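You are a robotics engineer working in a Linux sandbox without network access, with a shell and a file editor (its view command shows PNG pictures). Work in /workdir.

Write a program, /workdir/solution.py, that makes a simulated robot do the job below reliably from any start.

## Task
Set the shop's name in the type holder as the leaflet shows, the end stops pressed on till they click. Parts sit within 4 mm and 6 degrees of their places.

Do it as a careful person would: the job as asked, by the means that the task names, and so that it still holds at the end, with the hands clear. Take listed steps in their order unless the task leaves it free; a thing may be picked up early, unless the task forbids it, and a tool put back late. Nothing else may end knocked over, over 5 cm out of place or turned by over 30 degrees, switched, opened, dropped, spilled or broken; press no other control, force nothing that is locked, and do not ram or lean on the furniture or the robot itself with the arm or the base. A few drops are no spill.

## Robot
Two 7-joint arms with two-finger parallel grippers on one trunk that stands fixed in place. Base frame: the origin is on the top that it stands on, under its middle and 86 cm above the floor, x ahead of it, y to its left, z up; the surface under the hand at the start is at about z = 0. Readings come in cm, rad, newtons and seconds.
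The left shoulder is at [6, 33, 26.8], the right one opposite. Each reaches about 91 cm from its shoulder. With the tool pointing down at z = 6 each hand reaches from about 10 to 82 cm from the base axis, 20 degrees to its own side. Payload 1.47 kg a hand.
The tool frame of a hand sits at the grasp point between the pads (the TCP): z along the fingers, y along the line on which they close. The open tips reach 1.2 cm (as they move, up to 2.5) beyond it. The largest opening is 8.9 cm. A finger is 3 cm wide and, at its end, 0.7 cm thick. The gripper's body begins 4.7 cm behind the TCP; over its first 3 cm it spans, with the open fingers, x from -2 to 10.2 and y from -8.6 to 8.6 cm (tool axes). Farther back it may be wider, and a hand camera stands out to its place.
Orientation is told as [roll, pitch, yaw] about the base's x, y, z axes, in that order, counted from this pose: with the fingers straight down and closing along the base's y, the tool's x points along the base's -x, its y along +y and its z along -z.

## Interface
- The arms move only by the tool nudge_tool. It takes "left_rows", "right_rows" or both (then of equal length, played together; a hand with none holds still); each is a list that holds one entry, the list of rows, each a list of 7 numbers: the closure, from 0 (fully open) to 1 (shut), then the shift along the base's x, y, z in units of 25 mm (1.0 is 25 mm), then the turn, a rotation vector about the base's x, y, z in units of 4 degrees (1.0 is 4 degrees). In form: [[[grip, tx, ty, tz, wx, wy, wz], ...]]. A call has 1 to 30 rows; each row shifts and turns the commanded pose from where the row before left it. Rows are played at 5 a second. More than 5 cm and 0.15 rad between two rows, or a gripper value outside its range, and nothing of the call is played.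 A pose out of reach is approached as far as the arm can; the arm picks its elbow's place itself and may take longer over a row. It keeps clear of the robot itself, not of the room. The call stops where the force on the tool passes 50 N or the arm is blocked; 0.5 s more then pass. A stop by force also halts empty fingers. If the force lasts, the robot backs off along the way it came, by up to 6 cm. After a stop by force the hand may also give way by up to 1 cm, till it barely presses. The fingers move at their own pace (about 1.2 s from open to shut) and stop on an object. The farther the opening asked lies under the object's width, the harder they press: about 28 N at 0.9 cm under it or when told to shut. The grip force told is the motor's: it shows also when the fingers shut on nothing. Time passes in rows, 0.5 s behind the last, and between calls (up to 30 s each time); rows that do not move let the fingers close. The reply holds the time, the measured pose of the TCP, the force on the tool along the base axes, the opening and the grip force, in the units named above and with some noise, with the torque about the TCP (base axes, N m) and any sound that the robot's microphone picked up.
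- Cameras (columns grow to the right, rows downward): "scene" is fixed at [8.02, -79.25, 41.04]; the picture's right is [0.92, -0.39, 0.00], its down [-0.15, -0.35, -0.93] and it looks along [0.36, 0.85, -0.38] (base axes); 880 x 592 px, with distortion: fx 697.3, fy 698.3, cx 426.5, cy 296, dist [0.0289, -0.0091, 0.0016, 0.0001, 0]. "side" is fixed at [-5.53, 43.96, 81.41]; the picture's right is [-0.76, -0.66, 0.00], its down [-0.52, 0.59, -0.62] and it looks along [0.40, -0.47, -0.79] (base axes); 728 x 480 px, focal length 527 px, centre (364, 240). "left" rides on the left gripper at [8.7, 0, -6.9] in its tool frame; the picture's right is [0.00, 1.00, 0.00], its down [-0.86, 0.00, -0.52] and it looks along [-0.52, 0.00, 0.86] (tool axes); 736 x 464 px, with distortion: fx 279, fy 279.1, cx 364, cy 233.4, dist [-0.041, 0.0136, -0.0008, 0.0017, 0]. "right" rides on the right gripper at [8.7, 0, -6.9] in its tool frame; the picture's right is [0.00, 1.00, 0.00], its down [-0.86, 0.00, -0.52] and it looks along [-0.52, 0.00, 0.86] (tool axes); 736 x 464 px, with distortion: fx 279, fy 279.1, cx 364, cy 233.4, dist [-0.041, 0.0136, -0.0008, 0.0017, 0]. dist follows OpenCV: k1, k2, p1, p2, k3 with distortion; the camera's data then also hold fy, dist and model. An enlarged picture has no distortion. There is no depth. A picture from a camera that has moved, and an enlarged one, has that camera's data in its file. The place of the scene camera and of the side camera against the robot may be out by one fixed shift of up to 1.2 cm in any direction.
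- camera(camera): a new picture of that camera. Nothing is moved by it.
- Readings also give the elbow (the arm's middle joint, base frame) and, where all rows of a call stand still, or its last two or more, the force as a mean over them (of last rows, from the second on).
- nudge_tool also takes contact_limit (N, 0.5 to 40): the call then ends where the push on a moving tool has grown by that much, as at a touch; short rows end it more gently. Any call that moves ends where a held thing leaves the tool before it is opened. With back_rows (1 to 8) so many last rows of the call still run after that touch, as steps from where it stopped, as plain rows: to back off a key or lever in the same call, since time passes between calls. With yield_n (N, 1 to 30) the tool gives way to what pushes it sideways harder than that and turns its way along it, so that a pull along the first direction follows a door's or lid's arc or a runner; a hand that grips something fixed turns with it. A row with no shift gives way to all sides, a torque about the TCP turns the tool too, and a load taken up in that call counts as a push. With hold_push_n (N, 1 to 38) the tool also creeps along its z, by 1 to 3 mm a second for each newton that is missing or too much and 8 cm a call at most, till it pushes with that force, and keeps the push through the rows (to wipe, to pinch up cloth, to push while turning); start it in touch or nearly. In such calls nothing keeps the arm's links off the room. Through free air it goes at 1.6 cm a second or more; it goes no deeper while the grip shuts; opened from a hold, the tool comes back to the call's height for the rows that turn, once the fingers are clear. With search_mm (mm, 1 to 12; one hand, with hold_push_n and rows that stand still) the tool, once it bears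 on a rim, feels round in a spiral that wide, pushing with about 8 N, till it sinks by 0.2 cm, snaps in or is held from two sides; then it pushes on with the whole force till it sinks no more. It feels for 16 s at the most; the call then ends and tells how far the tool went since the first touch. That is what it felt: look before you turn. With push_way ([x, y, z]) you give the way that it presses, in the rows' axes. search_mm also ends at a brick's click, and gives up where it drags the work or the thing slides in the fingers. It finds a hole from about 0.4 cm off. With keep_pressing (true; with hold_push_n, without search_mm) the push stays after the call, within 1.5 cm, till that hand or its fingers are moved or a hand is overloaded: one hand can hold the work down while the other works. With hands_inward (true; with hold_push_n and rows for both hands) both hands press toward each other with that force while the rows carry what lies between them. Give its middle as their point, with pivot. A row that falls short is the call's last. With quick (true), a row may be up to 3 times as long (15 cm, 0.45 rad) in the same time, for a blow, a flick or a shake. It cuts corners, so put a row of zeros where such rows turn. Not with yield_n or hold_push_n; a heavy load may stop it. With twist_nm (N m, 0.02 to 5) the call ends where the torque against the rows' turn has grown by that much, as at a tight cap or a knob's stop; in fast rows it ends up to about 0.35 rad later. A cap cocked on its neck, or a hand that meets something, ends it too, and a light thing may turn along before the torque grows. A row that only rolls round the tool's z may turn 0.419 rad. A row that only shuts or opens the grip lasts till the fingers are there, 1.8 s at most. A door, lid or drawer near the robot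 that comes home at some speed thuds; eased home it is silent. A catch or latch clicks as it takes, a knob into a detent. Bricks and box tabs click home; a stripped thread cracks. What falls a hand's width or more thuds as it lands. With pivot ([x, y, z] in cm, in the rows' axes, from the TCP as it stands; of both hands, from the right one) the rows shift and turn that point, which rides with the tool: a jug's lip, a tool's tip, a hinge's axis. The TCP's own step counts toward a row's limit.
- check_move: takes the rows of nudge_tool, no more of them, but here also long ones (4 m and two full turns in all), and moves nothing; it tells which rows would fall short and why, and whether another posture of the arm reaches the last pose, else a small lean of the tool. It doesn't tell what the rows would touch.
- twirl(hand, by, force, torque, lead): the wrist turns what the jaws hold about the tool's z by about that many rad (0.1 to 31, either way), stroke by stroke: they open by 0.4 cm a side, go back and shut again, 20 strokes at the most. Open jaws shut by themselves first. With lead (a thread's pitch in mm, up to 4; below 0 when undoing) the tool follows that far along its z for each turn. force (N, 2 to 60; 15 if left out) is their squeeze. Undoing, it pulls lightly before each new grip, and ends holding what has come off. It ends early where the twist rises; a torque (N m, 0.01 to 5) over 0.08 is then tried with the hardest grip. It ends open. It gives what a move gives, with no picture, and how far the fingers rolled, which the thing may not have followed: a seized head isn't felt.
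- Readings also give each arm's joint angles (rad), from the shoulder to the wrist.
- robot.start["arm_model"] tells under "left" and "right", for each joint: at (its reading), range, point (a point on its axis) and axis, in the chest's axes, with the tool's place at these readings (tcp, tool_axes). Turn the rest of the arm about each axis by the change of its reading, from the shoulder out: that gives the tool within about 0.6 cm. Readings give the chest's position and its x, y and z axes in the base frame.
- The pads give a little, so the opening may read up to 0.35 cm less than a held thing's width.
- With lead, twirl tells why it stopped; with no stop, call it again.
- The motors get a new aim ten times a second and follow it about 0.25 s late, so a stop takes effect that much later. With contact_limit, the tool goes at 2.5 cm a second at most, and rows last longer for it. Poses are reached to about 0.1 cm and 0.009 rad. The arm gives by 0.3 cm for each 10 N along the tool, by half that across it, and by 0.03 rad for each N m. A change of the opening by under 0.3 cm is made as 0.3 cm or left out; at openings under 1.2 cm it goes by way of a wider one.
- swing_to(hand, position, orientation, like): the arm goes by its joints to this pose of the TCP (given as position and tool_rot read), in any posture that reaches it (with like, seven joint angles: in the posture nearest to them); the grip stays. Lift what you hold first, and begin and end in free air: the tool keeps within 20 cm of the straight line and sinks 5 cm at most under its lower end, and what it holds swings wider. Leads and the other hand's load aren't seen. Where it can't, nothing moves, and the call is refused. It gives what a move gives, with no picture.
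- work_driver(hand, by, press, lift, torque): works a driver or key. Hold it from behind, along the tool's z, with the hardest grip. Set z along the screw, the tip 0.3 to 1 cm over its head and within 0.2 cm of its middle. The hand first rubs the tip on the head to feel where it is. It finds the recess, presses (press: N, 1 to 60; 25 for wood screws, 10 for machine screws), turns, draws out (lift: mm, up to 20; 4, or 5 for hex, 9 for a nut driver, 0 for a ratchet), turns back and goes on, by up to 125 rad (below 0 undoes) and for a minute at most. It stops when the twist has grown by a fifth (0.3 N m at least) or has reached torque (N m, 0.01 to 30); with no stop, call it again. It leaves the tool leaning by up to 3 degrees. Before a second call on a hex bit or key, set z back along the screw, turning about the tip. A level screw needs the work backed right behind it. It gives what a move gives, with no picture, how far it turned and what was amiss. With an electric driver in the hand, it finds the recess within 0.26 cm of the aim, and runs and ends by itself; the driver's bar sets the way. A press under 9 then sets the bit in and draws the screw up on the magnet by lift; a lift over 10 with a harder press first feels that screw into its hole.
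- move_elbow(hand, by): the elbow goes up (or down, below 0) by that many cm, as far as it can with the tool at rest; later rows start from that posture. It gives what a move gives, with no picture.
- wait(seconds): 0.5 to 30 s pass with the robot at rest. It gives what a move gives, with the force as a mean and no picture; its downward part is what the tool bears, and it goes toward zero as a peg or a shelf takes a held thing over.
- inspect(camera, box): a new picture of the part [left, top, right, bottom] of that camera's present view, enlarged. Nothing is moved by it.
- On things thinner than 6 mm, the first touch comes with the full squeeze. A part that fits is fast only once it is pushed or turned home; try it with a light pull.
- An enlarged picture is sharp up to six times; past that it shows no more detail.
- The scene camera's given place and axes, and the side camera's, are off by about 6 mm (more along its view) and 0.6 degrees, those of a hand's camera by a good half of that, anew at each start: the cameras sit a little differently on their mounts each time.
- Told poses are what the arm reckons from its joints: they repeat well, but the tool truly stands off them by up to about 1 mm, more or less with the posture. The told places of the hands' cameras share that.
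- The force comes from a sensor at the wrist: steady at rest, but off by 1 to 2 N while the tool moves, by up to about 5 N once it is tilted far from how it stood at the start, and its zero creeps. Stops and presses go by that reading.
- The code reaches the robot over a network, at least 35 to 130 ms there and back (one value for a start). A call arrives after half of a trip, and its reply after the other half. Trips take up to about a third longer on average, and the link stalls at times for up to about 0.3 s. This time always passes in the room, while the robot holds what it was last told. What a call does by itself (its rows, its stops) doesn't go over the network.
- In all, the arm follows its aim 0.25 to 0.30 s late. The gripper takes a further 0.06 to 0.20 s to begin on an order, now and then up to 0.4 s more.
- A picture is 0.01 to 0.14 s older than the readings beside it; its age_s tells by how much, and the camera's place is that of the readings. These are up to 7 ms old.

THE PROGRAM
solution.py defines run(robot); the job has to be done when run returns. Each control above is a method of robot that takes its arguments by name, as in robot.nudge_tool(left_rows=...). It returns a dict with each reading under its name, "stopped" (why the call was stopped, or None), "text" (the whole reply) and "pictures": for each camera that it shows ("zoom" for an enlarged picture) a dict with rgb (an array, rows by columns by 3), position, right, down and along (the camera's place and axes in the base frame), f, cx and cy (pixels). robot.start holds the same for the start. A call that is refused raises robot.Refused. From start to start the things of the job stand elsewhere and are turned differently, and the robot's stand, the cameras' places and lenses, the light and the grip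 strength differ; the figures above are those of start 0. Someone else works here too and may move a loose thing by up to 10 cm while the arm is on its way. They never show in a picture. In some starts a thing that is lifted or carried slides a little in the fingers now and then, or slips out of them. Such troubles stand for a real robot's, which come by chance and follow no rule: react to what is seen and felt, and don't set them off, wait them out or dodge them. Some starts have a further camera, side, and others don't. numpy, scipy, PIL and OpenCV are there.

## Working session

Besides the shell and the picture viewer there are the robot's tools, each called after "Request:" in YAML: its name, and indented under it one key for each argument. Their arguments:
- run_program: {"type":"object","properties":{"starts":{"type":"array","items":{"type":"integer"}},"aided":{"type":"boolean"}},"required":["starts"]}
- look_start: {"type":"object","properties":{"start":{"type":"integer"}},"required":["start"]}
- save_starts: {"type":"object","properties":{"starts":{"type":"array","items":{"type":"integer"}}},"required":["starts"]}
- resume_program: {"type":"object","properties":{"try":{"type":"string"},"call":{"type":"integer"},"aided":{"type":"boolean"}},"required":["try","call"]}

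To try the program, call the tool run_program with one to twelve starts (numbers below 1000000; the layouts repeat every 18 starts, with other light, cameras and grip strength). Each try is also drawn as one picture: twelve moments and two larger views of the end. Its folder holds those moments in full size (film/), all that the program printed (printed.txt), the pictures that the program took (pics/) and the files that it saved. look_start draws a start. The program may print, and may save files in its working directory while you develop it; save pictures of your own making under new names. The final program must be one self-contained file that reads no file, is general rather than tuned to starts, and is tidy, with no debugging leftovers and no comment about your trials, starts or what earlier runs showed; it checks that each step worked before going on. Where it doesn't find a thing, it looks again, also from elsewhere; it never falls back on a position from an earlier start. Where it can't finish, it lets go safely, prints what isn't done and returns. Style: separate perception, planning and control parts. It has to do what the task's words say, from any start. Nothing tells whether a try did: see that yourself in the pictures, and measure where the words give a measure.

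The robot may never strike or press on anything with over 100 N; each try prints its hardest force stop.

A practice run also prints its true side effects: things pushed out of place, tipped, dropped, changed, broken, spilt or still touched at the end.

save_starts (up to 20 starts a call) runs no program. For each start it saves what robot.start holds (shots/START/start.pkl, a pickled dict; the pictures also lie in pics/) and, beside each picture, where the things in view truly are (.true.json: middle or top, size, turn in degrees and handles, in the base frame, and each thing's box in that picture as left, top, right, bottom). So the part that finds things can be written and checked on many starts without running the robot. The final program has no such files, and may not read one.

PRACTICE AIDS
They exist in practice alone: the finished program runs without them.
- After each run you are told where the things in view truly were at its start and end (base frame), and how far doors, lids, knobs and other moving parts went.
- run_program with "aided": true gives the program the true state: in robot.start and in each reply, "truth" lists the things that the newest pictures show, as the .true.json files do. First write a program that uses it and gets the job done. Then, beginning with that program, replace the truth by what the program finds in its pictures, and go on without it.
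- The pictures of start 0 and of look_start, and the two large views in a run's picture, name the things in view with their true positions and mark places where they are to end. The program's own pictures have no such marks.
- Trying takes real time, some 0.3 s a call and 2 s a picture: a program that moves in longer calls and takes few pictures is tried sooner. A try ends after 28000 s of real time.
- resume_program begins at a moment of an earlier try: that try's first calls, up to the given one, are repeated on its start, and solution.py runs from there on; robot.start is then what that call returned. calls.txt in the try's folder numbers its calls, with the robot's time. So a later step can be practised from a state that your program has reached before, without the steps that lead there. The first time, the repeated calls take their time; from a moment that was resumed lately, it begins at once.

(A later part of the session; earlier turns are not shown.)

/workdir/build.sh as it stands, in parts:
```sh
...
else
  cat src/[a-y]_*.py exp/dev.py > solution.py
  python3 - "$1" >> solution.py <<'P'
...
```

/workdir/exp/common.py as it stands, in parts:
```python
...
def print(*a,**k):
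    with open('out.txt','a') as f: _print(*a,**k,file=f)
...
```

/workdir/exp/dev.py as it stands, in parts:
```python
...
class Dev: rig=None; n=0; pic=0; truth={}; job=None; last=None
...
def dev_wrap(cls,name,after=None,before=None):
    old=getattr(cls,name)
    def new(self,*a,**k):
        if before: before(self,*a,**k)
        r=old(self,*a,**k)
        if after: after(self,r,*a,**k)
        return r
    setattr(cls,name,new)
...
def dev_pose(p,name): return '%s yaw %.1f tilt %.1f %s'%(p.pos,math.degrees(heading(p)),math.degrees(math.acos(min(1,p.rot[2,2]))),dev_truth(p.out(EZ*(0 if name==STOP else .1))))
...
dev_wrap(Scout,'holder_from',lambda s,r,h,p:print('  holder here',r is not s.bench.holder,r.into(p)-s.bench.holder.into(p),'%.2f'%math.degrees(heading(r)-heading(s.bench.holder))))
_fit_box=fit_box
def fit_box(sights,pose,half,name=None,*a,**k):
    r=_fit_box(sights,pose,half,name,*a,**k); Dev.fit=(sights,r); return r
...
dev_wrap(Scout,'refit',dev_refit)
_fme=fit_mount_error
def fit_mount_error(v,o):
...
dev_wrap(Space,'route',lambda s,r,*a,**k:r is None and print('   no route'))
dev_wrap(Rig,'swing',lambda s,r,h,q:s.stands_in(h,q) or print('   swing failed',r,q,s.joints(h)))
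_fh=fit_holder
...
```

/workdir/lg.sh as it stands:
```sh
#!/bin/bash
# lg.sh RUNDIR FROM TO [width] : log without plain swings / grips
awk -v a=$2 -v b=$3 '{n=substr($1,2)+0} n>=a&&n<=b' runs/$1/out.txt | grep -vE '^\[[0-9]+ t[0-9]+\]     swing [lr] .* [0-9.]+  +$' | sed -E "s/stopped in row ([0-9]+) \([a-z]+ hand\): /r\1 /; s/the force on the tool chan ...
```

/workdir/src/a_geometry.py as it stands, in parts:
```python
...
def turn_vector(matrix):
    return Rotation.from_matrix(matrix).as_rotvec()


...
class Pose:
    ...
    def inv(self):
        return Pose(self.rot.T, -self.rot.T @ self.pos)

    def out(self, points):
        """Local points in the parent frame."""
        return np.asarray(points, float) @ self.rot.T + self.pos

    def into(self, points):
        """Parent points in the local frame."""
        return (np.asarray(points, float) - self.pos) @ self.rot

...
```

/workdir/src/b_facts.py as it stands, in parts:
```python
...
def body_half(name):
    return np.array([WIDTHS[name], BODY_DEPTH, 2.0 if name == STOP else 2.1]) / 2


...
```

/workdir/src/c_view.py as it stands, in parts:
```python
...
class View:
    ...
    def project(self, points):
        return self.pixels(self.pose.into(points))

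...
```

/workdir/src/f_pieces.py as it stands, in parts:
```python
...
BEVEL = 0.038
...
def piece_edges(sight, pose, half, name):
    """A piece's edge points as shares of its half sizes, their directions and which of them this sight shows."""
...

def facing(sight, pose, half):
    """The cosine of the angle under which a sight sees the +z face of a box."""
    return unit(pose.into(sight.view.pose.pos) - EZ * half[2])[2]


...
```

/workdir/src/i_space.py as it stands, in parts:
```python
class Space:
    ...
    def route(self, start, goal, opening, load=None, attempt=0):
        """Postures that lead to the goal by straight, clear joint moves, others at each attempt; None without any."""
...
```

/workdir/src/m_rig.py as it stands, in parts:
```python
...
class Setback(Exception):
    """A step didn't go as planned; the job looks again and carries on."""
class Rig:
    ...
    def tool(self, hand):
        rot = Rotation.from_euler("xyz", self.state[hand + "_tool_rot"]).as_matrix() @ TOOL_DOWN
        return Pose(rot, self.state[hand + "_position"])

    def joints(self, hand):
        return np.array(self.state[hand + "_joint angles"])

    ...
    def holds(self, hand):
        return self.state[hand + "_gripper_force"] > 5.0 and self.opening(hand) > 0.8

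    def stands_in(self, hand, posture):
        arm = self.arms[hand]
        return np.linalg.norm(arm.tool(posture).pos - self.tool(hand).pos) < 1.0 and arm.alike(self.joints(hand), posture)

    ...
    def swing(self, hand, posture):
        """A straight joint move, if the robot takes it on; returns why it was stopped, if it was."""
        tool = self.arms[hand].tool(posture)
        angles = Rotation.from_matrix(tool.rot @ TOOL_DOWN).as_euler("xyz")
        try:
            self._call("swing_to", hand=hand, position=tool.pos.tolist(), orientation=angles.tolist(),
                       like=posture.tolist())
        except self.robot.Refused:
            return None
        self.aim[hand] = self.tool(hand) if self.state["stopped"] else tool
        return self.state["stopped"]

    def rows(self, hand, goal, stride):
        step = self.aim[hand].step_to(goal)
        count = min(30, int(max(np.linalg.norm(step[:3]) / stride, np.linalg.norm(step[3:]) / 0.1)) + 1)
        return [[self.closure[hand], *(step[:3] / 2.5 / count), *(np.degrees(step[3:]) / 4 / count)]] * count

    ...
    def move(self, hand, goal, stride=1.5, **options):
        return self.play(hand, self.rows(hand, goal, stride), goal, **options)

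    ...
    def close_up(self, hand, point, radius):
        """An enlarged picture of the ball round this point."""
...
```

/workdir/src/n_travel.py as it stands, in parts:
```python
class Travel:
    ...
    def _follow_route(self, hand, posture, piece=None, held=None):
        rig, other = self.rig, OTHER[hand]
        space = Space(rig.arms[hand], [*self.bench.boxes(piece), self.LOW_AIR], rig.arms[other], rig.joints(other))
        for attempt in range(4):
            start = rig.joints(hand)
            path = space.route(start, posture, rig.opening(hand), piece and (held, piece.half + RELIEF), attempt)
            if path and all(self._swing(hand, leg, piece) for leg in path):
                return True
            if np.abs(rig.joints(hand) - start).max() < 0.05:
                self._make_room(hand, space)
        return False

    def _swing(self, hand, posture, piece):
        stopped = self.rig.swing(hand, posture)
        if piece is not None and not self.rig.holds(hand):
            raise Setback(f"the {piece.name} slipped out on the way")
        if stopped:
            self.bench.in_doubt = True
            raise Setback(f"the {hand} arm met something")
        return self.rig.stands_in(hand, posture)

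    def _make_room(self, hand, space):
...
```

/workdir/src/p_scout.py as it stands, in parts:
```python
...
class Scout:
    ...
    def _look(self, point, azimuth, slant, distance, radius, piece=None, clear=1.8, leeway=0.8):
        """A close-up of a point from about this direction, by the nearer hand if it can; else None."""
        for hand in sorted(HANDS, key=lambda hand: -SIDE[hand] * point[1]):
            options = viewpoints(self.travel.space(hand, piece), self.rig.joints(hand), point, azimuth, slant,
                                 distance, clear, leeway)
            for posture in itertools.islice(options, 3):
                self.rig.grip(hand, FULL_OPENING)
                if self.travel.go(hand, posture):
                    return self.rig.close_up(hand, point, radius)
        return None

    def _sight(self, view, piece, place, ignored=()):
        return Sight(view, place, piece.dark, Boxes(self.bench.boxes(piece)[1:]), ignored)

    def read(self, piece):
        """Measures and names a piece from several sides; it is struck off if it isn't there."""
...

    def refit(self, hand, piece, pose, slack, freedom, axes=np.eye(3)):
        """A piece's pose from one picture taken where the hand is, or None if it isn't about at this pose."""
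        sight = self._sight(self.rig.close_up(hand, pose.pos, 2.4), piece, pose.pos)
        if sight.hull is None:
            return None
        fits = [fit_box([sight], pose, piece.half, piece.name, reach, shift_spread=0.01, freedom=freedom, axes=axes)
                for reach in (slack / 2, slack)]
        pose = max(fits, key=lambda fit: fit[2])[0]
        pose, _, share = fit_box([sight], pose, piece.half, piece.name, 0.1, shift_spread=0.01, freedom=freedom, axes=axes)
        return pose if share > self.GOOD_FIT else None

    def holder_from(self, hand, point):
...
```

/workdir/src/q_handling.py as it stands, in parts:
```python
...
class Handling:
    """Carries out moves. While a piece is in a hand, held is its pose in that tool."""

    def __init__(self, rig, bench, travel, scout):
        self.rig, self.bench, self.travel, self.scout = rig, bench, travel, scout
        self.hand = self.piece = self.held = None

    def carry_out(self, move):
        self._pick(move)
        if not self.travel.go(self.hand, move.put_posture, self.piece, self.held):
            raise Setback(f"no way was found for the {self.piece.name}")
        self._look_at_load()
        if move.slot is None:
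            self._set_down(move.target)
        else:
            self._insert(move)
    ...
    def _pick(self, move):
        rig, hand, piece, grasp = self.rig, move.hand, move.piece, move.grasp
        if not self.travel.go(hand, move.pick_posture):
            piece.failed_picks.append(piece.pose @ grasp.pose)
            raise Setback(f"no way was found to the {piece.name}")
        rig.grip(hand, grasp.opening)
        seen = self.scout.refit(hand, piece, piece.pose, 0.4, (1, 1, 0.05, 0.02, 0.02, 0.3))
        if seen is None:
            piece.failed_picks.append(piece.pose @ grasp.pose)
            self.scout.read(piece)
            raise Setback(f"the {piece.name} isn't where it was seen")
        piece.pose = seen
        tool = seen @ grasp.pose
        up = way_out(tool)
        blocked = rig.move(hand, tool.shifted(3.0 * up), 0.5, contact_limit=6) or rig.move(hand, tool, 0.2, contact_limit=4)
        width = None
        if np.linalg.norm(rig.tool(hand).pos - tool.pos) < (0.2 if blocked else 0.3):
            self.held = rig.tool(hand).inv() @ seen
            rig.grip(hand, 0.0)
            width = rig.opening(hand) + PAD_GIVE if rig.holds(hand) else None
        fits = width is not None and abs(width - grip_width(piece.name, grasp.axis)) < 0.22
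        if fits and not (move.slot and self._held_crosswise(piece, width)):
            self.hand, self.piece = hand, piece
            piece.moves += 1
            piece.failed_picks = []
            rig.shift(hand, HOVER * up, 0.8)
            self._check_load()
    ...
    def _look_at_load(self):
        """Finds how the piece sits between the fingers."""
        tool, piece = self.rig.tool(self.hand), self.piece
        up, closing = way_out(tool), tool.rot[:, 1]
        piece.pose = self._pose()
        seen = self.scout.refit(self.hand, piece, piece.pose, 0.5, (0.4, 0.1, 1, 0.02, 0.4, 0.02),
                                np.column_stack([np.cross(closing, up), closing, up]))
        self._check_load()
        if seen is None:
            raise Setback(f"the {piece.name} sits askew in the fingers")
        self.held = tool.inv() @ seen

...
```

```bash
cd /workdir && grep SW runs/017_start0/out.txt | sed 's/  */ /g' | cut -c1-190; cat runs/017_start0/printed.txt | head
```

```text
[0 t503] SW plain False [ 1.13 -0.15 0.37 2.78 2.51 -0.6 2.12] [ 0.78 -0.05 0.02 2.63 2.03 0.03 0.28] dq z [8.89 8.79] 7.9 tilt [22. 33.] 33.0 it found no way there; nothing moved
[0 t503] SW plain False [ 1.13 -0.15 0.37 2.78 2.51 -0.6 2.12] [ 0.78 -0.03 0.09 2.64 1.86 0.15 0.2 ] dq z [8.89 8.1 ] 7.6 tilt [22. 34.] 34.0 it found no way there; nothing moved
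[0 t503] SW plain False [ 1.13 -0.15 0.37 2.78 2.51 -0.6 2.12] [ 0.89 -0.05 0.22 2.59 2.2 -0.13 1.27] dq z [8.89 9.6 ] 8.4 tilt [22. 31.] 31.0 it found no way there; nothing moved
[0 t503] SW plain False [ 1.13 -0.15 0.37 2.78 2.51 -0.6 2.12] [ 0.52 0.29 -0.21 2.27 1.04 1.15 -2.52] dq z [8.89 8.67] 7.5 tilt [22. 50.] 50.0 it found no way there; nothing moved
[0 t504] SW part True [ 1.13 -0.15 0.37 2.78 2.51 -0.6 2.12] [ 1.07 -0.13 0.31 2.75 2.43 -0.49 1.82] dq 0.03 z [8.89 8.31] 8.3 tilt [22. 21.] 22.0 None
[0 t505] SW part True [ 1.1 -0.12 0.28 2.75 2.42 -0.5 1.83] [ 1.01 -0.11 0.25 2.73 2.35 -0.39 1.51] dq 0.06 z [8.29 7.99] 8.0 tilt [21. 22.] 22.0 None
[0 t507] SW part True [ 1.08 -0.11 0.2 2.73 2.33 -0.4 1.54] [ 0.96 -0.1 0.19 2.71 2.27 -0.28 1.2 ] dq 0.11 z [8.06 7.91] 7.9 tilt [22. 24.] 24.0 None
[0 t508] SW part True [ 1.06 -0.1 0.09 2.71 2.25 -0.29 1.22] [ 0.9 -0.08 0.14 2.68 2.19 -0.18 0.89] dq 0.12 z [7.97 8.04] 8.0 tilt [24. 27.] 27.0 None
[0 t509] SW part True [ 1.02 -0.09 0.03 2.7 2.09 -0.18 1.01] [ 0.84 -0.07 0.08 2.65 2.11 -0.07 0.59] dq 0.05 z [8.02 8.34] 8.0 tilt [27. 30.] 30.0 None
[0 t510] SW part True [ 0.79 -0.07 0.12 2.66 2.11 -0.07 0.58] [ 0.78 -0.05 0.02 2.63 2.03 0.03 0.28] dq 0.07 z [8.36 8.79] 8.4 tilt [30. 33.] 33.0 None
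[0 t510] SW back False [ 0.71 -0.05 0.09 2.63 2.02 0.03 0.29] [ 1.13 -0.15 0.37 2.78 2.51 -0.6 2.12] dq z [8.79 8.89] 7.9 tilt [33. 22.] 33.0 it found no way there; nothing moved
[0 t511] SW back part True [ 0.71 -0.05 0.09 2.63 2.02 0.03 0.29] [ 0.78 -0.07 0.13 2.66 2.1 -0.07 0.59] dq 0.05 z [8.79 8.36] 8.4 tilt [33. 30.] 33.0 None
[0 t513] SW back part True [ 0.76 -0.06 0.15 2.64 2.16 -0.08 0.54] [ 0.85 -0.08 0.18 2.68 2.19 -0.18 0.9 ] dq 0.09 z [8.34 8.06] 8.1 tilt [30. 27.] 30.0 None
[0 t514] SW back part True [ 0.86 -0.08 0.16 2.66 2.26 -0.19 0.81] [ 0.92 -0.1 0.23 2.71 2.27 -0.28 1.21] dq 0.11 z [8.13 7.93] 7.9 tilt [27. 24.] 27.0 None
[0 t515] SW back part True [ 0.81 -0.1 0.32 2.69 2.34 -0.28 1.12] [ 0.99 -0.11 0.27 2.73 2.35 -0.39 1.51] dq 0.03 z [7.96 8.01] 7.9 tilt [24. 22.] 24.0 None
[0 t516] SW back part True [ 0.96 -0.11 0.31 2.73 2.34 -0.39 1.53] [ 1.06 -0.13 0.32 2.76 2.43 -0.49 1.82] dq 0.08 z [7.97 8.32] 8.0 tilt [22. 22.] 22.0 None
[0 t517] SW back part True [ 0.98 -0.14 0.41 2.75 2.45 -0.49 1.8 ] [ 1.13 -0.15 0.37 2.78 2.51 -0.6 2.12] dq 0.02 z [8.37 8.89] 8.4 tilt [22. 22.] 22.0 None
[0 t518] SW up True [ 1.11 -0.15 0.38 2.78 2.52 -0.6 2.11] [ 1.25 -0.4 0.13 2.62 2.71 -0.92 1.72] dq 0.03 z [ 8.9 18.89] 8.9 tilt [22. 22.] 24.0 None
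[0 t518] SW high False [ 1.22 -0.4 0.16 2.62 2.72 -0.92 1.71] [ 0.42 -0.48 0.28 2.82 0.78 0.29 1.52] dq z [18.88 18.79] 18.8 tilt [23. 33.] 51.0 it found no way there; nothing moved
[0 t518] SW high False [ 1.22 -0.4 0.16 2.62 2.72 -0.92 1.71] [ 0.24 -0.46 0.55 2.74 1.12 0.46 1. ] dq z [18.88 18.1 ] 18.1 tilt [23. 34.] 50.0 it found no way there; nothing moved
[0 t521] SW high True [ 1.22 -0.4 0.16 2.62 2.72 -0.92 1.71] [ 1.66 -0.26 -0.6 2.36 2.67 -0.5 0.64] dq 0.04 z [18.88 19.6 ] 18.6 tilt [23. 31.] 31.0 None
[0 t523] SW back True [ 1.62 -0.25 -0.57 2.36 2.7 -0.5 0.6 ] [ 1.25 -0.4 0.13 2.62 2.71 -0.92 1.72] dq 0.02 z [19.59 18.89] 18.5 tilt [31. 22.] 31.0 None
[0 t523] SW high False [ 1.23 -0.4 0.15 2.62 2.72 -0.92 1.71] [ 1.09 0.09 -0.81 2.24 0.95 1.31 -2.32] dq z [18.91 18.66] 18.7 tilt [22. 50.] 56.0 it found no way there; nothing moved
[0 t524] SW back True [ 1.23 -0.4 0.15 2.62 2.72 -0.92 1.71] [ 1.13 -0.15 0.37 2.78 2.51 -0.6 2.12] dq 0.02 z [18.91 8.89] 8.9 tilt [22. 22.] 24.0 None
[3 t531] SW back True [ 1.13 -0.15 0.37 2.78 2.52 -0.6 2.12] [ 1.13 -0.15 0.37 2.78 2.51 -0.6 2.12] dq 0.01 z [9.02 8.89] 8.9 tilt [22. 22.] 22.0 None
[3 t534] SW empty True [ 1.13 -0.15 0.37 2.78 2.52 -0.6 2.12] [ 0.78 -0.05 0.02 2.63 2.03 0.03 0.28] dq 0.02 z [8.98 8.79] 8.0 tilt [22. 33.] 33.0 None
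[3 t537] SW back True [ 0.79 -0.05 0.01 2.63 2.05 0.03 0.26] [ 1.13 -0.15 0.37 2.78 2.51 -0.6 2.12] dq 0.0 z [8.87 8.89] 7.9 tilt [33. 22.] 33.0 None
[3 t540] SW empty True [ 1.13 -0.15 0.36 2.78 2.51 -0.6 2.12] [ 0.78 -0.03 0.09 2.64 1.86 0.15 0.2 ] dq 0.01 z [8.93 8.1 ] 7.6 tilt [22. 34.] 34.0 None
[3 t543] SW back True [ 0.79 -0.03 0.08 2.64 1.87 0.15 0.19] [ 1.13 -0.15 0.37 2.78 2.51 -0.6 2.12] dq 0.01 z [8.04 8.89] 7.6 tilt [34. 22.] 34.0 None
[3 t544] SW empty True [ 1.12 -0.15 0.38 2.78 2.52 -0.59 2.11] [ 0.89 -0.05 0.22 2.59 2.2 -0.13 1.27] dq 0.1 z [8.9 9.6] 8.4 tilt [22. 31.] 31.0 None
[3 t546] SW back True [ 0.99 -0.05 0.13 2.61 2.12 -0.13 1.35] [ 1.13 -0.15 0.37 2.78 2.51 -0.6 2.12] dq 0.0 z [9.52 8.89] 8.5 tilt [30. 22.] 30.0 None
[3 t552] SW empty True [ 1.13 -0.15 0.37 2.78 2.51 -0.6 2.12] [ 0.52 0.29 -0.21 2.27 1.04 1.15 -2.52] dq 0.05 z [8.96 8.67] 7.6 tilt [22. 50.] 50.0 None
[3 t558] SW back True [ 0.47 0.28 -0.16 2.27 1.03 1.14 -2.52] [ 1.13 -0.15 0.37 2.78 2.51 -0.6 2.12] dq 0.09 z [8.76 8.89] 7.5 tilt [50. 22.] 50.0 None
```

```bash
cd /workdir && ./lg.sh 016_start1 255 277 | grep -v reading; echo ....; ./lg.sh 016_start1 470 475;  ./lg.sh 016_start1 508 517 | grep -v reading; ./lg.sh 016_start1 551 566; echo ....; ./lg.sh 016_start1 677 764 | grep -v reading
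```

```text
[255] READ True R True [ 21.61 -22.13 0.85] yaw 23.1 tilt 90.0 | r e [ 0.01 -0.03 -0.05] yaw 130.0 tilt 90
[255] MOVE R right [ 21.61 -22.13 0.85] up [ 1. -0. -0.] -> stage [ 30. -46. 1.25] ax1 op2.8 cost 4.5 tilt 68/5 cpu 32
[262] nudge r [ 19.57 -22.1 8.15] F [-0.2 -0.8 0.2] op 2.79 0.1 
[263] refit R True share 1.00 moved [-0.01 0.02 0.03] [-0.15 -0.2 -0.02] [ 21.58 -22.1 0.84] yaw -175.4 tilt 90.2 | r e [-0.02 -0. -0.06] yaw 130.0 tilt 90
[264] nudge r {cl: 6} [ 19.51 -22.08 6.95] F [ 0. -0.8 0.2] op 2.79 0.0 
[265] nudge r {cl: 4} [ 19.5 -22.08 6.95] F [ 0. -1.1 0.3] op 2.79 0.1 
[266] nudge r [ 19.55 -22.1 12.45] F [-0.1 -0.9 0. ] op 2.79 0.0 
[267] nudge r [ 19.56 -22.1 12.43] F [-0.1 -0.8 0.1] op 8.88 0.1 
[277] READ True R True [ 21.59 -22.04 0.85] yaw 23.6 tilt 90.0 | r e [-0.01 0.06 -0.05] yaw 130.0 tilt 90
[277] Setback: the fingers didn't get round the R.
[277] MOVE R right [ 21.59 -22.04 0.85] up [1. 0. 0.] -> stage [ 30. -46. 1.25] ax1 op3.3 cost 5.6 tilt 8/65 cpu 40
....
[470] swing failed None [-0.21 -0.35 0.8 2.76 -0.62 0.45 -2.02] [-0.23 -0.4 0.64 2.88 -1.85 -0.17 -1.22]
[470] Setback: no way was found for the V.
[471] nudge l [32.5 14.86 10.65] F [-0.3 0. -0.6] op 1.85 28.3 
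[472] nudge l {cl: 3} [32.5 14.85 4.09] F [-0.4 0.1 0.5] op 1.85 28.6 r26 TOUCH
[473] nudge l [32.5 14.85 4.09] F [-0.3 0. 0.1] op 2.48 0.0 
[474] nudge l [32.24 14.56 9.55] F [-0.3 -0.2 -0.1] op 2.48 0.0 
[475] nudge l [32.27 14.56 9.54] F [-0.3 -0.1 0. ] op 2.96 0.1 
[475] SURVEY {}
[508] READ True V True [32.48 15.1 1.06] yaw 66.6 tilt 90.0 | v e [-0.01 0.04 -0.04] yaw 67.0 tilt 90
[508] SURVEYED ['diamond', 'N', 'T', 'E', 'L', 'V'] 2 1032
[508] MOVE V left [32.48 15.1 1.06] up [ 0. -1. -0.] -> stage [24. 8. 1.32] ax0 op3.0 cost 5.3 tilt 8/65 cpu 73
[510] nudge l [31.84 15.4 9.65] F [-0.3 0. -0.1] op 3.08 0.1 
[511] refit V True share 0.96 moved [ 0.11 -0.01 0.04] [ 0.31 -0.38 -0.1 ] [32.48 15.21 1.07] yaw 67.0 tilt 89.7 | v e [-0.01 0.15 -0.03] yaw 67.0 tilt 90
[512] nudge l {cl: 6} [31.78 15.49 7.13] F [-0.3 0.1 -0.3] op 3.08 0.0 
[513] nudge l {cl: 4} [31.82 15.48 4.08] F [-0.5 0. -0.3] op 3.08 0.0 
[514] nudge l [31.81 15.48 4.08] F [-0.6 0.3 0. ] op 1.85 27.8 
[515] nudge l [31.76 15.52 8.59] F [-0.5 0.1 -0.3] op 0.0 22.6 r6 the held thing left the tool
[515] Setback: the V slipped out.
[516] nudge l [31.79 15.55 11.05] F [-0.5 0.1 -0.4] op 0.0 22.5 
[517] nudge l [31.8 15.55 11.03] F [-0.4 0.1 -0.2] op 3.0 0.1 
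[517] SURVEY {}
[551] READ False None False [ 0.54 61.28 1.1 ] yaw 0.0 tilt 0.0 | e e [-27.26 25.98 -1. ] yaw -120.0 tilt 0
[551] SURVEYED ['diamond', 'N', 'T', 'E', 'L', 'V'] 2 977
[551] MOVE V left [32.61 15.08 1.06] up [ 0. -1. 0.] -> stage [24. 8. 1.32] ax0 op3.0 cost 5.3 tilt 7/65 cpu 75
[555] nudge l [31.9 15.24 9.64] F [-0.4 0.1 -0.1] op 3.04 0.0 
[556] refit V True share 0.99 moved [ 0.04 -0.01 0.01] [ 0.55 -0.79 -0.01] [32.61 15.12 1.07] yaw 77.9 tilt 89.5 | v e [-0.09 0.04 -0.03] yaw 78.0 tilt 90
[557] nudge l {cl: 6} [31.9 15.25 7.16] F [-0.3 0.1 -0.1] op 3.04 0.0 
[558] nudge l {cl: 4} [31.98 15.26 4.19] F [-0.4 0.1 0.2] op 3.04 0.1 
[559] nudge l [31.96 15.26 4.2 ] F [-0.4 0.1 0.1] op 0.0 20.5 
[560] nudge l [31.96 15.26 4.19] F [-0.4 0.1 0.1] op 3.08 0.0 
[561] nudge l [31.93 15.25 9.68] F [-0.5 0.1 -0.1] op 3.08 0.0 
[562] nudge l [31.95 15.24 9.69] F [-0.5 0. -0.1] op 8.84 0.1 
[566] READ False V True [32.61 15.12 1.07] yaw 77.9 tilt 89.5 | v e [ 5.41 4.34 -0.03] yaw 73.0 tilt 90
[566] Setback: the fingers didn't get round the V.
[566] SURVEY {}
....
[677] READ True L True [20.01 6.07 1.05] yaw -119.7 tilt 0.0 | l e [ 0.01 0.07 -0.05] yaw -120.0 tilt 0
[677] MOVE L left [20.01 6.07 1.05] up [0. 0. 1.] -> slot [25.24 -4.22 3.25] ax1 op3.3 cost 3.9 tilt 15/15 cpu 91
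[679] nudge l [20.23 6.47 9.36] F [-0.6 0.2 0.2] op 3.31 0.0 
[680] refit L True share 0.97 moved [-0.05 0. -0. ] [ 0.09 -0.16 -1.22] [20.03 6.11 1.05] yaw -120.9 tilt 0.2 | l e [ 0.03 0.11 -0.05] yaw -120.0 tilt 0
[681] nudge l {cl: 6} [20.24 6.51 6.8 ] F [-0.7 0.1 0.4] op 3.31 0.1 
[682] nudge l {cl: 4} [20.27 6.49 3.77] F [-0.7 0.2 0.2] op 3.31 0.1 
[683] nudge l [20.26 6.49 3.78] F [-0.7 0.3 0.4] op 2.12 27.9 
[684] nudge l [20.19 6.54 9.34] F [-0.6 0.3 -0.6] op 2.12 27.4 
[686] refit L True share 0.99 moved [0.27 0.05 0.21] [-0.17 -0.45 0. ] [25.38 -4.11 8.94] yaw 19.6 tilt 0.9 | l e [0.18 0.09 0.14] yaw 20.0 tilt 0
[687] holder share 1.00
[687] holder here True [-0.09 -0.01 0.02] 0.24
[687] drop None
[687] Setback: the L has slid too far in the fingers.
[689] nudge l {cl: 6} [19.34 6.05 5.07] F [-0.5 0.1 -0.4] op 2.12 28.1 
[690] nudge l {cl: 3} [19.42 6.05 3.78] F [-0.6 0.4 0.6] op 2.12 27.7 r14 TOUCH
[691] nudge l [19.31 6.07 3.75] F [-0.6 0.3 0.2] op 3.72 0.1 
[692] nudge l [19.31 6.05 9.3 ] F [-0.6 0.3 -0.2] op 3.72 0.1 
[693] nudge l [19.26 6.06 9.34] F [-0.5 0.1 0.1] op 8.88 0.1 
[699] READ True L True [19.88 6.05 1.05] yaw -9.7 tilt 0.0 | l e [-0.02 0.15 -0.05] yaw -10.0 tilt 0
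[699] MOVE L left [19.88 6.05 1.05] up [-0. 0. 1.] -> slot [25.24 -4.22 3.25] ax1 op3.3 cost 3.9 tilt 22/22 cpu 94
[701] nudge l [19.55 6.08 9.21] F [-0.4 0.2 0.1] op 3.31 0.1 
[702] refit L True share 1.00 moved [ 0.01 -0.03 -0.01] [-0.13 0.24 -0.24] [19.88 6.02 1.04] yaw -10.0 tilt 0.3 | l e [-0.02 0.12 -0.06] yaw -10.0 tilt 0
[703] nudge l {cl: 6} [19.55 6.12 6.64] F [-0.4 -0.1 0.3] op 3.31 0.0 
[704] nudge l {cl: 4} [19.58 6.13 3.63] F [-0.4 0. 0.3] op 3.31 0.1 
[705] nudge l [19.59 6.12 3.64] F [-0.5 0.2 0.4] op 2.08 28.5 
[706] nudge l [19.55 6.14 9.19] F [-0.5 -0.3 -0.6] op 2.08 27.9 
[708] refit L True share 1.00 moved [ 0.19 0.08 -0.38] [-0.15 3.7 -0.03] [25.41 -4.19 8.35] yaw 19.2 tilt 3.8 | l e [ 0.21 0.12 -0.45] yaw 19.0 tilt 0
[709] holder share 1.00
[709] holder here True [-0.05 -0. 0.1 ] -0.08
[709] drop 0.30000000000000004
[710] nudge l {cl: 6} [24.33 -4.61 8.87] F [-0.5 0.1 -0.3] op 2.08 28.0 
[710] piece in holder [-5.61 -0.03 2.69]
[711] nudge l {cl: 3} [24.32 -4.56 6.42] F [-0.5 0.2 -0.5] op 2.08 28.1 
[711] piece in holder [-5.61 0.02 0.24]
[712] nudge l [24.33 -4.55 6.55] F [-0.4 0. -0.5] op 2.08 27.8 
[713] nudge l {cl: 3} [24.81 -4.32 6.58] F [-1.1 -0.4 -0.4] op 2.08 28.2 r10 TOUCH
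[713] piece in holder [-5.07 0.08 0.4 ]
[714] nudge l [24.81 -4.32 6.58] F [-0.5 0.1 0. ] op 2.72 0.1 
[715] nudge l [24.82 -4.34 12.19] F [-0.4 0.1 0.1] op 2.72 0.0 
[716] nudge l [24.82 -4.35 12.18] F [-0.5 0.1 0.1] op 0.0 21.9 
[717] nudge l {cl: 6} [25.32 -4.16 8.37] F [-0.5 0.2 0.2] op 0.0 22.0 
[718] nudge l {cl: 3} [25.31 -4.27 6.94] F [-0.5 0.2 0.6] op 0.0 21.6 r16 TOUCH
[719] nudge l {push: 6} [25.32 -4.29 6.92] F [-0.9 0.7 6.1] op 0.0 22.5 
[720] nudge l [25.21 -4.07 10.6 ] F [-0.6 0.2 0.1] op 0.0 22.0 
[721] nudge l [25.23 -4.08 10.56] F [-0.5 0.1 0. ] op 3.0 0.0 
[722] shows L True 0.86 | l e [-0.01 0.1 -0.15] yaw 20.0 tilt 0
[722] MOVE diamond left [37.39 40. 1.06] up [ 0. -1. 0.] -> stage [44. 40. 1.32] ax0 op2.5 cost 1.6 tilt 15/58 cpu 95
[724] nudge l [38.52 40.49 8.83] F [-0.5 0.2 0.2] op 2.48 0.0 
[725] refit diamond True share 1.00 moved [ 0. -0.07 0.17] [-0.48 -0.1 -0.01] [37.54 40.06 1.13] yaw -66.2 tilt 90.5 | diamond e [0.13 0.11 0.03] yaw 114.0 tilt 90
[726] nudge l {cl: 6} [38.69 40.58 6.32] F [-0.6 0.1 0.4] op 2.48 0.2 
[727] nudge l {cl: 4} [38.62 40.59 3.29] F [-0.5 0.3 0.3] op 2.48 0.2 
[728] nudge l [38.63 40.59 3.29] F [-0.6 0.5 0.3] op 1.23 27.5 
[729] nudge l [38.64 40.59 8.87] F [-0.4 0.1 -0.3] op 1.23 27.7 
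[731] refit diamond True share 0.98 moved [-0.07 0.07 -0.24] [-0.41 -0.1 -0.15] [43.94 40.15 6.64] yaw -120.0 tilt 17.5 | diamond e [-0.04 0.04 -0.06] yaw 60.0 tilt 17
[732] nudge l {cl: 6} [42.45 40.81 4.8 ] F [-0.5 0.1 -0.2] op 1.23 27.9 
[733] nudge l {cl: 3} [42.47 40.81 3.25] F [-0.7 0.5 0.8] op 1.23 28.0 r16 TOUCH
[734] nudge l [42.47 40.81 3.25] F [-0.5 0.2 0.3] op 2.83 0.0 
[735] nudge l [42.44 40.78 8.75] F [-0.7 0.1 0. ] op 2.83 0.1 
[736] nudge l [42.45 40.8 8.74] F [-0.7 0. 0. ] op 8.88 0.1 
[742] READ True diamond True [43.76 40.09 1.05] yaw -120.4 tilt 0.0 | diamond e [-0.04 0.09 -0.05] yaw 60.0 tilt 0
[742] MOVE diamond left [43.76 40.09 1.05] up [-0. 0. 1.] -> slot [24. -4.67 3.25] ax1 op3.3 cost 6.3 tilt 23/23 cpu 100
[744] nudge l [43.64 39.91 9.65] F [-0.5 0.3 0. ] op 3.28 0.1 
[745] refit diamond True share 0.99 moved [-0.05 -0.02 0.01] [ 0.05 0.55 -0.19] [43.77 40.14 1.06] yaw -120.6 tilt 0.5 | diamond e [-0.03 0.14 -0.04] yaw 60.0 tilt 0
[746] nudge l {cl: 6} [43.65 39.91 7.14] F [-0.4 0.2 0.2] op 3.28 0.1 
[747] nudge l {cl: 4} [43.62 39.94 4.22] F [-0.4 0.3 0.2] op 3.28 0.1 
[748] nudge l [43.62 39.95 4.23] F [-0.5 0.4 0.3] op 2.08 28.0 
[749] nudge l [43.65 39.99 9.76] F [-0.3 0.3 -0.4] op 2.08 27.9 
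[751] refit diamond True share 0.99 moved [-0.03 -0.06 -0.11] [-0.14 -0.51 -0.02] [24.13 -4.57 8.56] yaw -160.3 tilt 0.5 | diamond e [0.13 0.13 0.06] yaw 20.0 tilt 2
[752] holder share 0.96
[752] holder here True [-0.07 0.01 0.02] 0.23
[752] drop 0.25
[753] nudge l {cl: 6} [23.83 -4.76 9.28] F [-0.1 0.3 -0.1] op 2.08 28.1 
[754] nudge l {cl: 3} [23.77 -4.8 6.72] F [-0.3 0.3 -0.2] op 2.08 28.0 
[754] piece in holder [-6.64 -0.04 0.19]
[755] nudge l [23.76 -4.79 6.71] F [-0.3 0.3 0.2] op 2.72 0.1 
[756] nudge l [23.82 -4.74 12.21] F [-0.4 0.1 0.2] op 2.72 0.1 
[757] shows diamond True 0.87 | diamond e [ 0.16 0.15 -0.07] yaw 20.0 tilt 0
[758] nudge r [ 33.01 -51.96 24. ] F [-1.2 -0.2 0.2] op 8.88 0.1 
[762] shows A True 0.73 | a e [-0.1 -0. -0.05] yaw 19.0 tilt 0
[762] shows R True 0.73 | r e [-0.03 -0.01 -0.05] yaw 19.0 tilt 0
[762] shows R True 0.73 | r e [-0.03 0.03 -0.05] yaw 19.0 tilt 0
[762] shows diamond True 0.82 | diamond e [ 0.1 0.13 -0.05] yaw 20.0 tilt 0
[762] shows E True 0.70 | e e [-0.05 -0.02 -0.05] yaw 19.0 tilt 0
[762] shows O True 0.72 | o e [-0.11 0. -0.05] yaw -161.0 tilt 0
[762] shows L True 0.76 | l e [-0.06 0.08 -0.05] yaw 20.0 tilt 0
[762] shows diamond True 0.78 | diamond e [ 0. 0.04 -0.05] yaw 19.0 tilt 0
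[762] shows V True 0.75 | v e [-0.03 0.05 -0.05] yaw 19.0 tilt 0
[764] The name is set and both end stops have clicked.
[764] END cpu 100
```

```bash
cd /workdir && grep -h "refit" runs/016_start0/out.txt runs/016_start1/out.txt | sed -E 's/ t[0-9]+\]/]/; s/  +/ /g; s/\[ /[/g; s/truth (letter )?//; s/ type err/ e/; s/refit //; s/True share //' | python3 -c "
import sys,re
for l in sys.stdin:
    v=re.findall(r'\[([-\d. ]+)\]',l)
    if float(v[3].split()[2])>4: print(l.strip()[:170])
"; python3 - <<'P'
import cv2,numpy as np
ims=[cv2.imread(f'/workdir/runs/016_start1/fit_{n:04d}.jpg') for n in (686,708,751)]
cv2.imwrite('/tmp/m.png',np.hstack(ims))
P
```

```text
[141] end stop 1.00 moved [-0.01 0. -0.06] [-0.14 0.61 -0.12] [34.47 -8.88 8.66] yaw -48.9 tilt 0.4 | end stop err [-0.03 0.02 -0.04] yaw -49.0 tilt 1
[168] end stop 1.00 moved [-0.06 -0. -0.12] [0.13 -0.94 0.13] [23.29 3.79 8.61] yaw -48.7 tilt 0.9 | end stop err [0.19 -0.11 0.11] yaw -49.0 tilt 1
[187] diamond 0.81 moved [-0.09 0.02 -0. ] [0.01 1.67 -0.03] [33.3 -7.72 8.8 ] yaw -49.0 tilt 2.0 | diamond e [-0.1 -0.03 0. ] yaw -48.0 tilt 1
[208] O 1.00 moved [0.02 0. -0.03] [0.08 0.6 -0.09] [35.99 48.03 6.54] yaw 6.6 tilt 89.6 | o e [-0.01 -0.07 0.05] yaw -59.0 tilt 90
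[231] O 1.00 moved [-0.1 -0. -0.04] [-0.09 0.04 0.1 ] [34.06 47.83 6.7 ] yaw 120.0 tilt 17.4 | o e [0.05 -0.04 0.09] yaw 120.0 tilt 17
[251] O 1.00 moved [0.02 -0.02 0.06] [0.12 0.24 0.07] [32.31 -6.48 8.89] yaw -48.7 tilt 0.3 | o e [0.01 -0.08 0.09] yaw -49.0 tilt 0
[293] R 0.86 moved [-0.1 0.06 -0.29] [-2.53 -0.21 0.12] [37.93 4.04 6.51] yaw -60.0 tilt 19.5 | r e [-0.04 0.05 -0.19] yaw -60.0 tilt 17
[313] R 0.97 moved [0.12 -0. 0.19] [0.31 -0.44 0.37] [31.04 -5.22 8.88] yaw -48.5 tilt 0.5 | r e [-0.06 -0.02 0.08] yaw -48.0 tilt 2
[333] R 0.95 moved [-0.08 -0.04 0. ] [0.26 0.08 -0.06] [42.04 -18.11 6.83] yaw 120.1 tilt 17.4 | r e [0.12 -0.18 0.03] yaw 120.0 tilt 17
[354] R 0.97 moved [0.12 0.04 0.19] [0.43 0.63 0.08] [30.05 -3.98 8.95] yaw -48.7 tilt 1.1 | r e [0.15 -0.08 0.15] yaw -48.0 tilt 2
[377] A 0.99 moved [0.17 -0.11 0.18] [-0.2 0.6 -0.31] [28.71 -2.47 9.02] yaw -48.8 tilt 0.9 | a e [0.11 -0.17 0.22] yaw -48.0 tilt 1
[396] V 1.00 moved [0.05 -0.02 0.09] [-0.25 0.37 0.06] [27.43 -0.9 8.77] yaw -48.5 tilt 0.4 | v e [0.03 -0. 0.07] yaw -49.0 tilt 1
[440] E 0.99 moved [0. 0.08 -0.19] [-0.25 -0.32 -0.01] [45.95 24.07 6.56] yaw 90.3 tilt 17.3 | e e [-0.05 0.04 -0.04] yaw 90.0 tilt 17
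[460] E 0.98 moved [-0.05 0.05 0.09] [0.01 0.49 0.27] [26.19 0.35 8.86] yaw -48.6 tilt 0.6 | e e [-0.01 -0.05 0.06] yaw -48.0 tilt 1
[524] L 0.98 moved [0.07 -0.03 0.09] [-0.1 -0.2 -0.36] [46.02 -46.12 6.26] yaw -127.8 tilt 90.5 | l e [-0.07 -0.17 0.16] yaw -69.0 tilt 90
[546] L 0.98 moved [0.2 -0.02 0.07] [0. -2.16 -0.04] [40.08 -47.85 6.78] yaw 60.1 tilt 19.3 | l e [-0.04 0.02 0.08] yaw 61.0 tilt 17
[567] L 0.99 moved [0.23 -0. 0.18] [-0.11 1.12 0.04] [25.4 1.26 8.96] yaw -48.8 tilt 1.0 | l e [0.2 -0.24 0.16] yaw -48.0 tilt 1
[590] diamond 0.95 moved [-0.04 -0. -0.25] [0.1 -2.1 -0.09] [24.4 2.42 8.57] yaw -48.9 tilt 2.4 | diamond e [-0. 0.03 -0.23] yaw 131.0 tilt 1
[147] end stop 1.00 moved [-0.02 -0. 0.03] [-0.1 1.93 0.1 ] [38.27 0.43 8.81] yaw -160.7 tilt 1.7 | end stop err [-0.03 0.03 0.01] yaw 19.0 tilt 1
[171] end stop 1.00 moved [0.06 0.03 -0.09] [0.12 1.74 -0.13] [22.3 -5.25 8.66] yaw -160.9 tilt 1.8 | end stop err [0. 0.05 -0.04] yaw -161.0 tilt 1
[196] diamond 0.87 moved [0.01 0.13 0.2 ] [1.97 0.15 0.39] [41.99 -44.15 6.76] yaw 180.0 tilt 2.0 | diamond e [-0.01 -0.05 0.16] yaw 0.0 tilt 1
[216] diamond 0.99 moved [0.04 0.02 -0.02] [-0.01 2.07 -0. ] [36.86 -0.26 8.74] yaw 19.5 tilt 2.0 | diamond e [0.07 0.04 0.14] yaw 19.0 tilt 2
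[235] O 0.98 moved [-0.07 0. 0.05] [-0.15 0.49 0.18] [35.26 -0.64 8.83] yaw -160.2 tilt 0.6 | o e [0.06 0.06 0.03] yaw -160.0 tilt 0
[312] R 1.00 moved [0.14 -0.01 0.1 ] [0.14 -1.1 -0.26] [45.88 -36.13 6.83] yaw -120.1 tilt 18.3 | r e [-0.11 -0.1 0.22] yaw -120.0 tilt 17
[332] R 0.93 moved [0.12 0.01 0.17] [0.01 -1.39 -0.02] [33.59 -1.2 8.95] yaw 19.3 tilt 1.6 | r e [0.09 0.1 0.15] yaw 19.0 tilt 0
[365] R 1.00 moved [0.06 0.06 -0.08] [-0.06 -0.68 -0.01] [36.07 50.03 6.51] yaw 171.2 tilt 91.2 | r e [0.07 0.13 0.1 ] yaw 113.0 tilt 90
[389] R 0.96 moved [0.11 0. 0.13] [0.11 -0.74 -0.02] [34.1 50.03 6.93] yaw -30.1 tilt 17.8 | r e [0.08 0.04 0.22] yaw -30.0 tilt 17
[409] R 0.96 moved [0.07 0.01 0.03] [0.32 0. -0.3 ] [31.83 -1.78 8.8 ] yaw 19.6 tilt 0.1 | r e [0.03 0.12 0. ] yaw 19.0 tilt 0
[429] A 0.99 moved [-0.1 0.04 0.15] [-0.06 0.83 0.05] [43.98 -16.07 6.96] yaw 90.2 tilt 17.8 | a e [-0.02 -0.04 0.15] yaw 90.0 tilt 17
[450] A 1.00 moved [0.06 0. 0.1 ] [0.18 0.31 0. ] [30.11 -2.44 9.01] yaw 19.7 tilt 0.2 | a e [0.01 0.06 0.11] yaw 20.0 tilt 0
[606] V 1.00 moved [-0.01 -0.02 -0.1 ] [-0.95 0.01 -0.03] [24.07 8.09 6.74] yaw 149.7 tilt 18.0 | v e [0.06 0.06 0.03] yaw 150.0 tilt 17
[626] V 0.89 moved [0.04 0. -0.26] [0.08 4.59 0.01] [28.36 -3.14 8.53] yaw 19.4 tilt 4.3 | v e [0.17 0.06 -0.17] yaw 20.0 tilt 0
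[644] E 0.86 moved [0.01 0.11 -0.03] [-0.12 -4.62 0.26] [26.61 -3.66 8.78] yaw 19.8 tilt 4.9 | e e [-0. 0.04 -0.02] yaw 20.0 tilt 0
[663] L 0.96 moved [0.07 0.14 0.12] [0.23 -0.46 0.16] [20.07 5.92 6.68] yaw -119.6 tilt 0.7 | l e [-0.03 0.02 0.08] yaw -119.0 tilt 0
[686] L 0.99 moved [0.27 0.05 0.21] [-0.17 -0.45 0. ] [25.38 -4.11 8.94] yaw 19.6 tilt 0.9 | l e [0.18 0.09 0.14] yaw 20.0 tilt 0
[708] L 1.00 moved [0.19 0.08 -0.38] [-0.15 3.7 -0.03] [25.41 -4.19 8.35] yaw 19.2 tilt 3.8 | l e [0.21 0.12 -0.45] yaw 19.0 tilt 0
[731] diamond 0.98 moved [-0.07 0.07 -0.24] [-0.41 -0.1 -0.15] [43.94 40.15 6.64] yaw -120.0 tilt 17.5 | diamond e [-0.04 0.04 -0.06] yaw 60.0 tilt 17
[751] diamond 0.99 moved [-0.03 -0.06 -0.11] [-0.14 -0.51 -0.02] [24.13 -4.57 8.56] yaw -160.3 tilt 0.5 | diamond e [0.13 0.13 0.06] yaw 20.0 tilt 2
```

View /tmp/m.png

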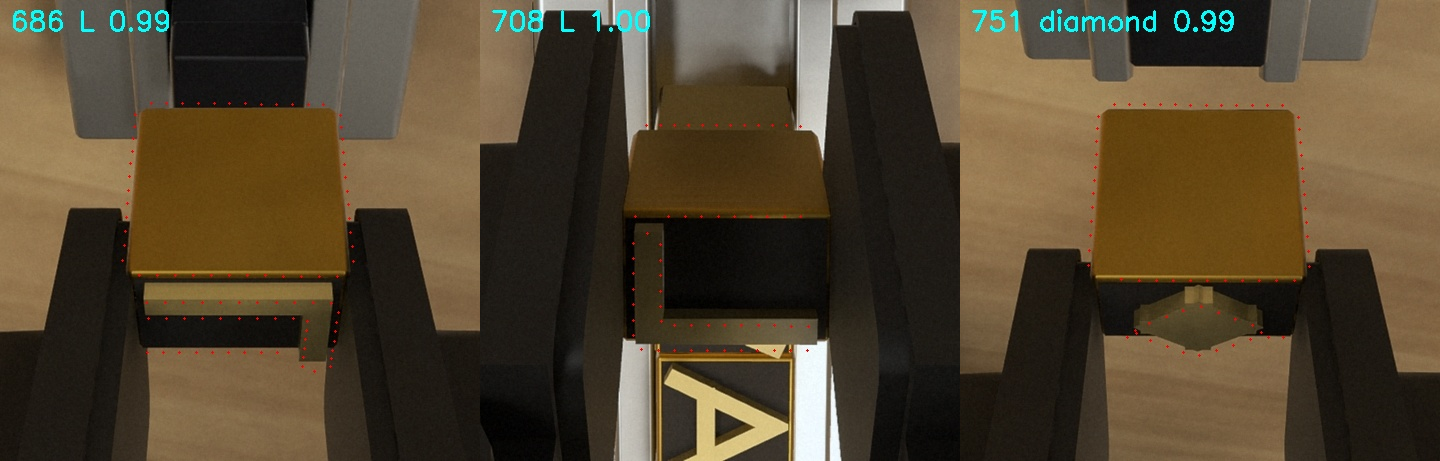

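```bash
cd /workdir && python3 - <<'P'
def sub(f,a,b):
    s=open(f).read(); assert s.count(a)==1,(f,a,s.count(a)); open(f,'w').write(s.replace(a,b))
sub('src/m_rig.py','''"""A straight joint move, if the robot takes it on; returns why it was stopped, if it was."""''','''"""A straight joint move; tells whether the robot took it on."""''')
sub('src/m_rig.py','''            return None
        self.aim[hand] = self.tool(hand) if self.state["stopped"] else tool
        return self.state["stopped"]
''','''            return False
        self.aim[hand] = self.tool(hand) if self.stopped() else tool
        return True
''')
sub('src/m_rig.py','''    def stands_in(self''','''    def stopped(self):
        return self.state["stopped"]

    def stands_in(self''')
sub('src/n_travel.py','''    def _swing(self, hand, posture, piece):
        stopped = self.rig.swing(hand, posture)
        if piece is not None and not self.rig.holds(hand):
            raise Setback(f"the {piece.name} slipped out on the way")
        if stopped:
            self.bench.in_doubt = True
            raise Setback(f"the {hand} arm met something")
        return self.rig.stands_in(hand, posture)
''','''    def _swing(self, hand, posture, piece, splits=3):
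        """One leg of a route. A leg that is refused is split, and its shortest parts go by rows."""
        rig = self.rig
        if not rig.swing(hand, posture):
            if splits:
                halves = ((rig.joints(hand) + posture) / 2, posture)
                return all(self._swing(hand, half, piece, splits - 1) for half in halves)
            rig.move(hand, rig.arms[hand].tool(posture), 0.5, contact_limit=8)
        if piece is not None and not rig.holds(hand):
            raise Setback(f"the {piece.name} slipped out on the way")
        if rig.stopped():
            self.bench.in_doubt = True
            raise Setback(f"the {hand} arm met something")
        return rig.stands_in(hand, posture)
''')
sub('src/p_scout.py','''    def refit(self, hand, piece, pose, slack, freedom, axes=np.eye(3)):
        """A piece's pose from one picture taken where the hand is, or None if it isn't about at this pose."""
        sight = self._sight(self.rig.close_up(hand, pose.pos, 2.4), piece, pose.pos)
        if sight.hull is None:
            return None
        fits = [fit_box([sight], pose, piece.half, piece.name, reach, shift_spread=0.01, freedom=freedom, axes=axes)
                for reach in (slack / 2, slack)]
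        pose = max(fits, key=lambda fit: fit[2])[0]
        pose, _, share = fit_box([sight], pose, piece.half, piece.name, 0.1, shift_spread=0.01, freedom=freedom, axes=axes)
        return pose if share > self.GOOD_FIT else None
''','''    def refit(self, hand, piece, slack, freedoms, axes=np.eye(3)):
        """A piece's pose from one picture taken where the hand is, or None if it isn't about where it was.

        Each of the freedoms is tried; a later one has to fit clearly better.
        """
        sight = self._sight(self.rig.close_up(hand, piece.pose.pos, 2.4), piece, piece.pose.pos)
        if sight.hull is None:
            return None
        fits = [track_piece(sight, piece.pose, piece.name, slack, freedom, axes) for freedom in freedoms]
        pose, share = fits[np.argmax([share - 0.25 * k for k, (_, share) in enumerate(fits)])]
        return pose if share > self.GOOD_FIT else None
''')
sub('src/f_pieces.py','''def facing(sight''','''def track_piece(sight, pose, name, slack, freedom, axes):
    """The pose of a known piece that lies within slack of this one, from one sight, and how well it fits."""
    fit = functools.partial(fit_box, [sight], half=body_half(name), name=name, shift_spread=0.01, freedom=freedom, axes=axes)
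    pose = max((fit(pose, slack=reach) for reach in (slack / 2, slack)), key=lambda found: found[2])[0]
    pose, _, share = fit(pose, slack=0.1)
    return pose, share


def facing(sight''')
sub('src/q_handling.py','''seen = self.scout.refit(hand, piece, piece.pose, 0.4, (1, 1, 0.05, 0.02, 0.02, 0.3))''','''seen = self.scout.refit(hand, piece, 0.4, [self.ON_BENCH])''')
sub('src/q_handling.py','''        seen = self.scout.refit(self.hand, piece, piece.pose, 0.5, (0.4, 0.1, 1, 0.02, 0.4, 0.02),
                                np.column_stack([np.cross(closing, up), closing, up]))
''','''        seen = self.scout.refit(self.hand, piece, 0.5, [self.SLIDING, self.SWIVELLING],
                                np.column_stack([np.cross(closing, up), closing, up]))
''')
sub('src/q_handling.py','''held is its pose in that tool."""
''','''held is its pose in that tool."""

    # How freely a piece may have shifted and turned: about the base's axes, or across, along and up the fingers' gap.
    ON_BENCH = (1, 1, 0.05, 0.02, 0.02, 0.3)
    SLIDING = (0.005, 0.1, 1, 0.005, 0.003, 0.005)
    SWIVELLING = (0.1, 0.1, 1, 0.005, 0.4, 0.005)
''')
sub('src/q_handling.py','''            self.held = rig.tool(hand).inv() @ seen
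''','''            self.held = grasp.pose.inv()
            self.held.pos[::2] = rig.tool(hand).into(seen.pos)[::2]
''')
s=open('exp/dev.py').read()
a=s.index('_fit_box=fit_box'); b=s.index('_fme=fit_mount_error')
s=s[:a]+'''_track=track_piece
Dev.tracks=[]
def track_piece(sight,pose,name,slack,freedom,axes):
    r=_track(sight,pose,name,slack,freedom,axes); Dev.tracks.append((sight,pose,axes,r)); return r
def dev_refit(s,r,h,p,*a,**k):
    T,Dev.tracks=Dev.tracks,[]
    if not T: print('  refit',p.name,'no hull'); return
    sight,pose,axes,_=T[0]; v=sight.view; q=r or T[-1][3][0]; share=max(t[3][1] for t in T); half=p.half
    print('  refit','held' if len(T)>1 else '',p.name,r is not None,'share',np.array([t[3][1] for t in T]),'moved',(q.pos-pose.pos)@axes,np.degrees(turn_vector(q.rot@pose.rot.T))@axes,dev_pose(q,p.name))
    if len(T)>1: pickle.dump(dict(jpg=cv2.imencode('.png',v.rgb)[1],view={k:x for k,x in v.__dict__.items() if k in('wood','focal','centre','dist','links')},cam=(v.pose.rot,v.pose.pos),fingers=v.fingers.__dict__,pose=(pose.rot,pose.pos),axes=axes,name=p.name,truth=Dev.last),open('held_%04d.pkl'%Dev.n,'wb'))
    im=np.ascontiguousarray(v.rgb[:,:,::-1]); pts,_,seen=piece_edges(sight,q,half,p.name)
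    for x in v.project(q.out(pts*(half-BEVEL)))[seen]: cv2.circle(im,tuple(int(round(c)) for c in np.clip(x,-999,999)),1,(0,0,255),-1)
    cv2.putText(im,'%d %s %.2f'%(Dev.n,p.name,share),(140,30),0,.9,(255,255,0),2); cv2.imwrite('fit_%04d.jpg'%Dev.n,im[:,130:610])
dev_wrap(Scout,'refit',dev_refit)
'''+s[b:]
s=s.replace("s.stands_in(h,q) or print('   swing failed',r,q,s.joints(h))","s.stands_in(h,q) or print('   swing','astray' if r else 'refused',q,s.joints(h))")
open('exp/dev.py','w').write(s)
P
./build.sh
```

```text
2396 solution.py
```

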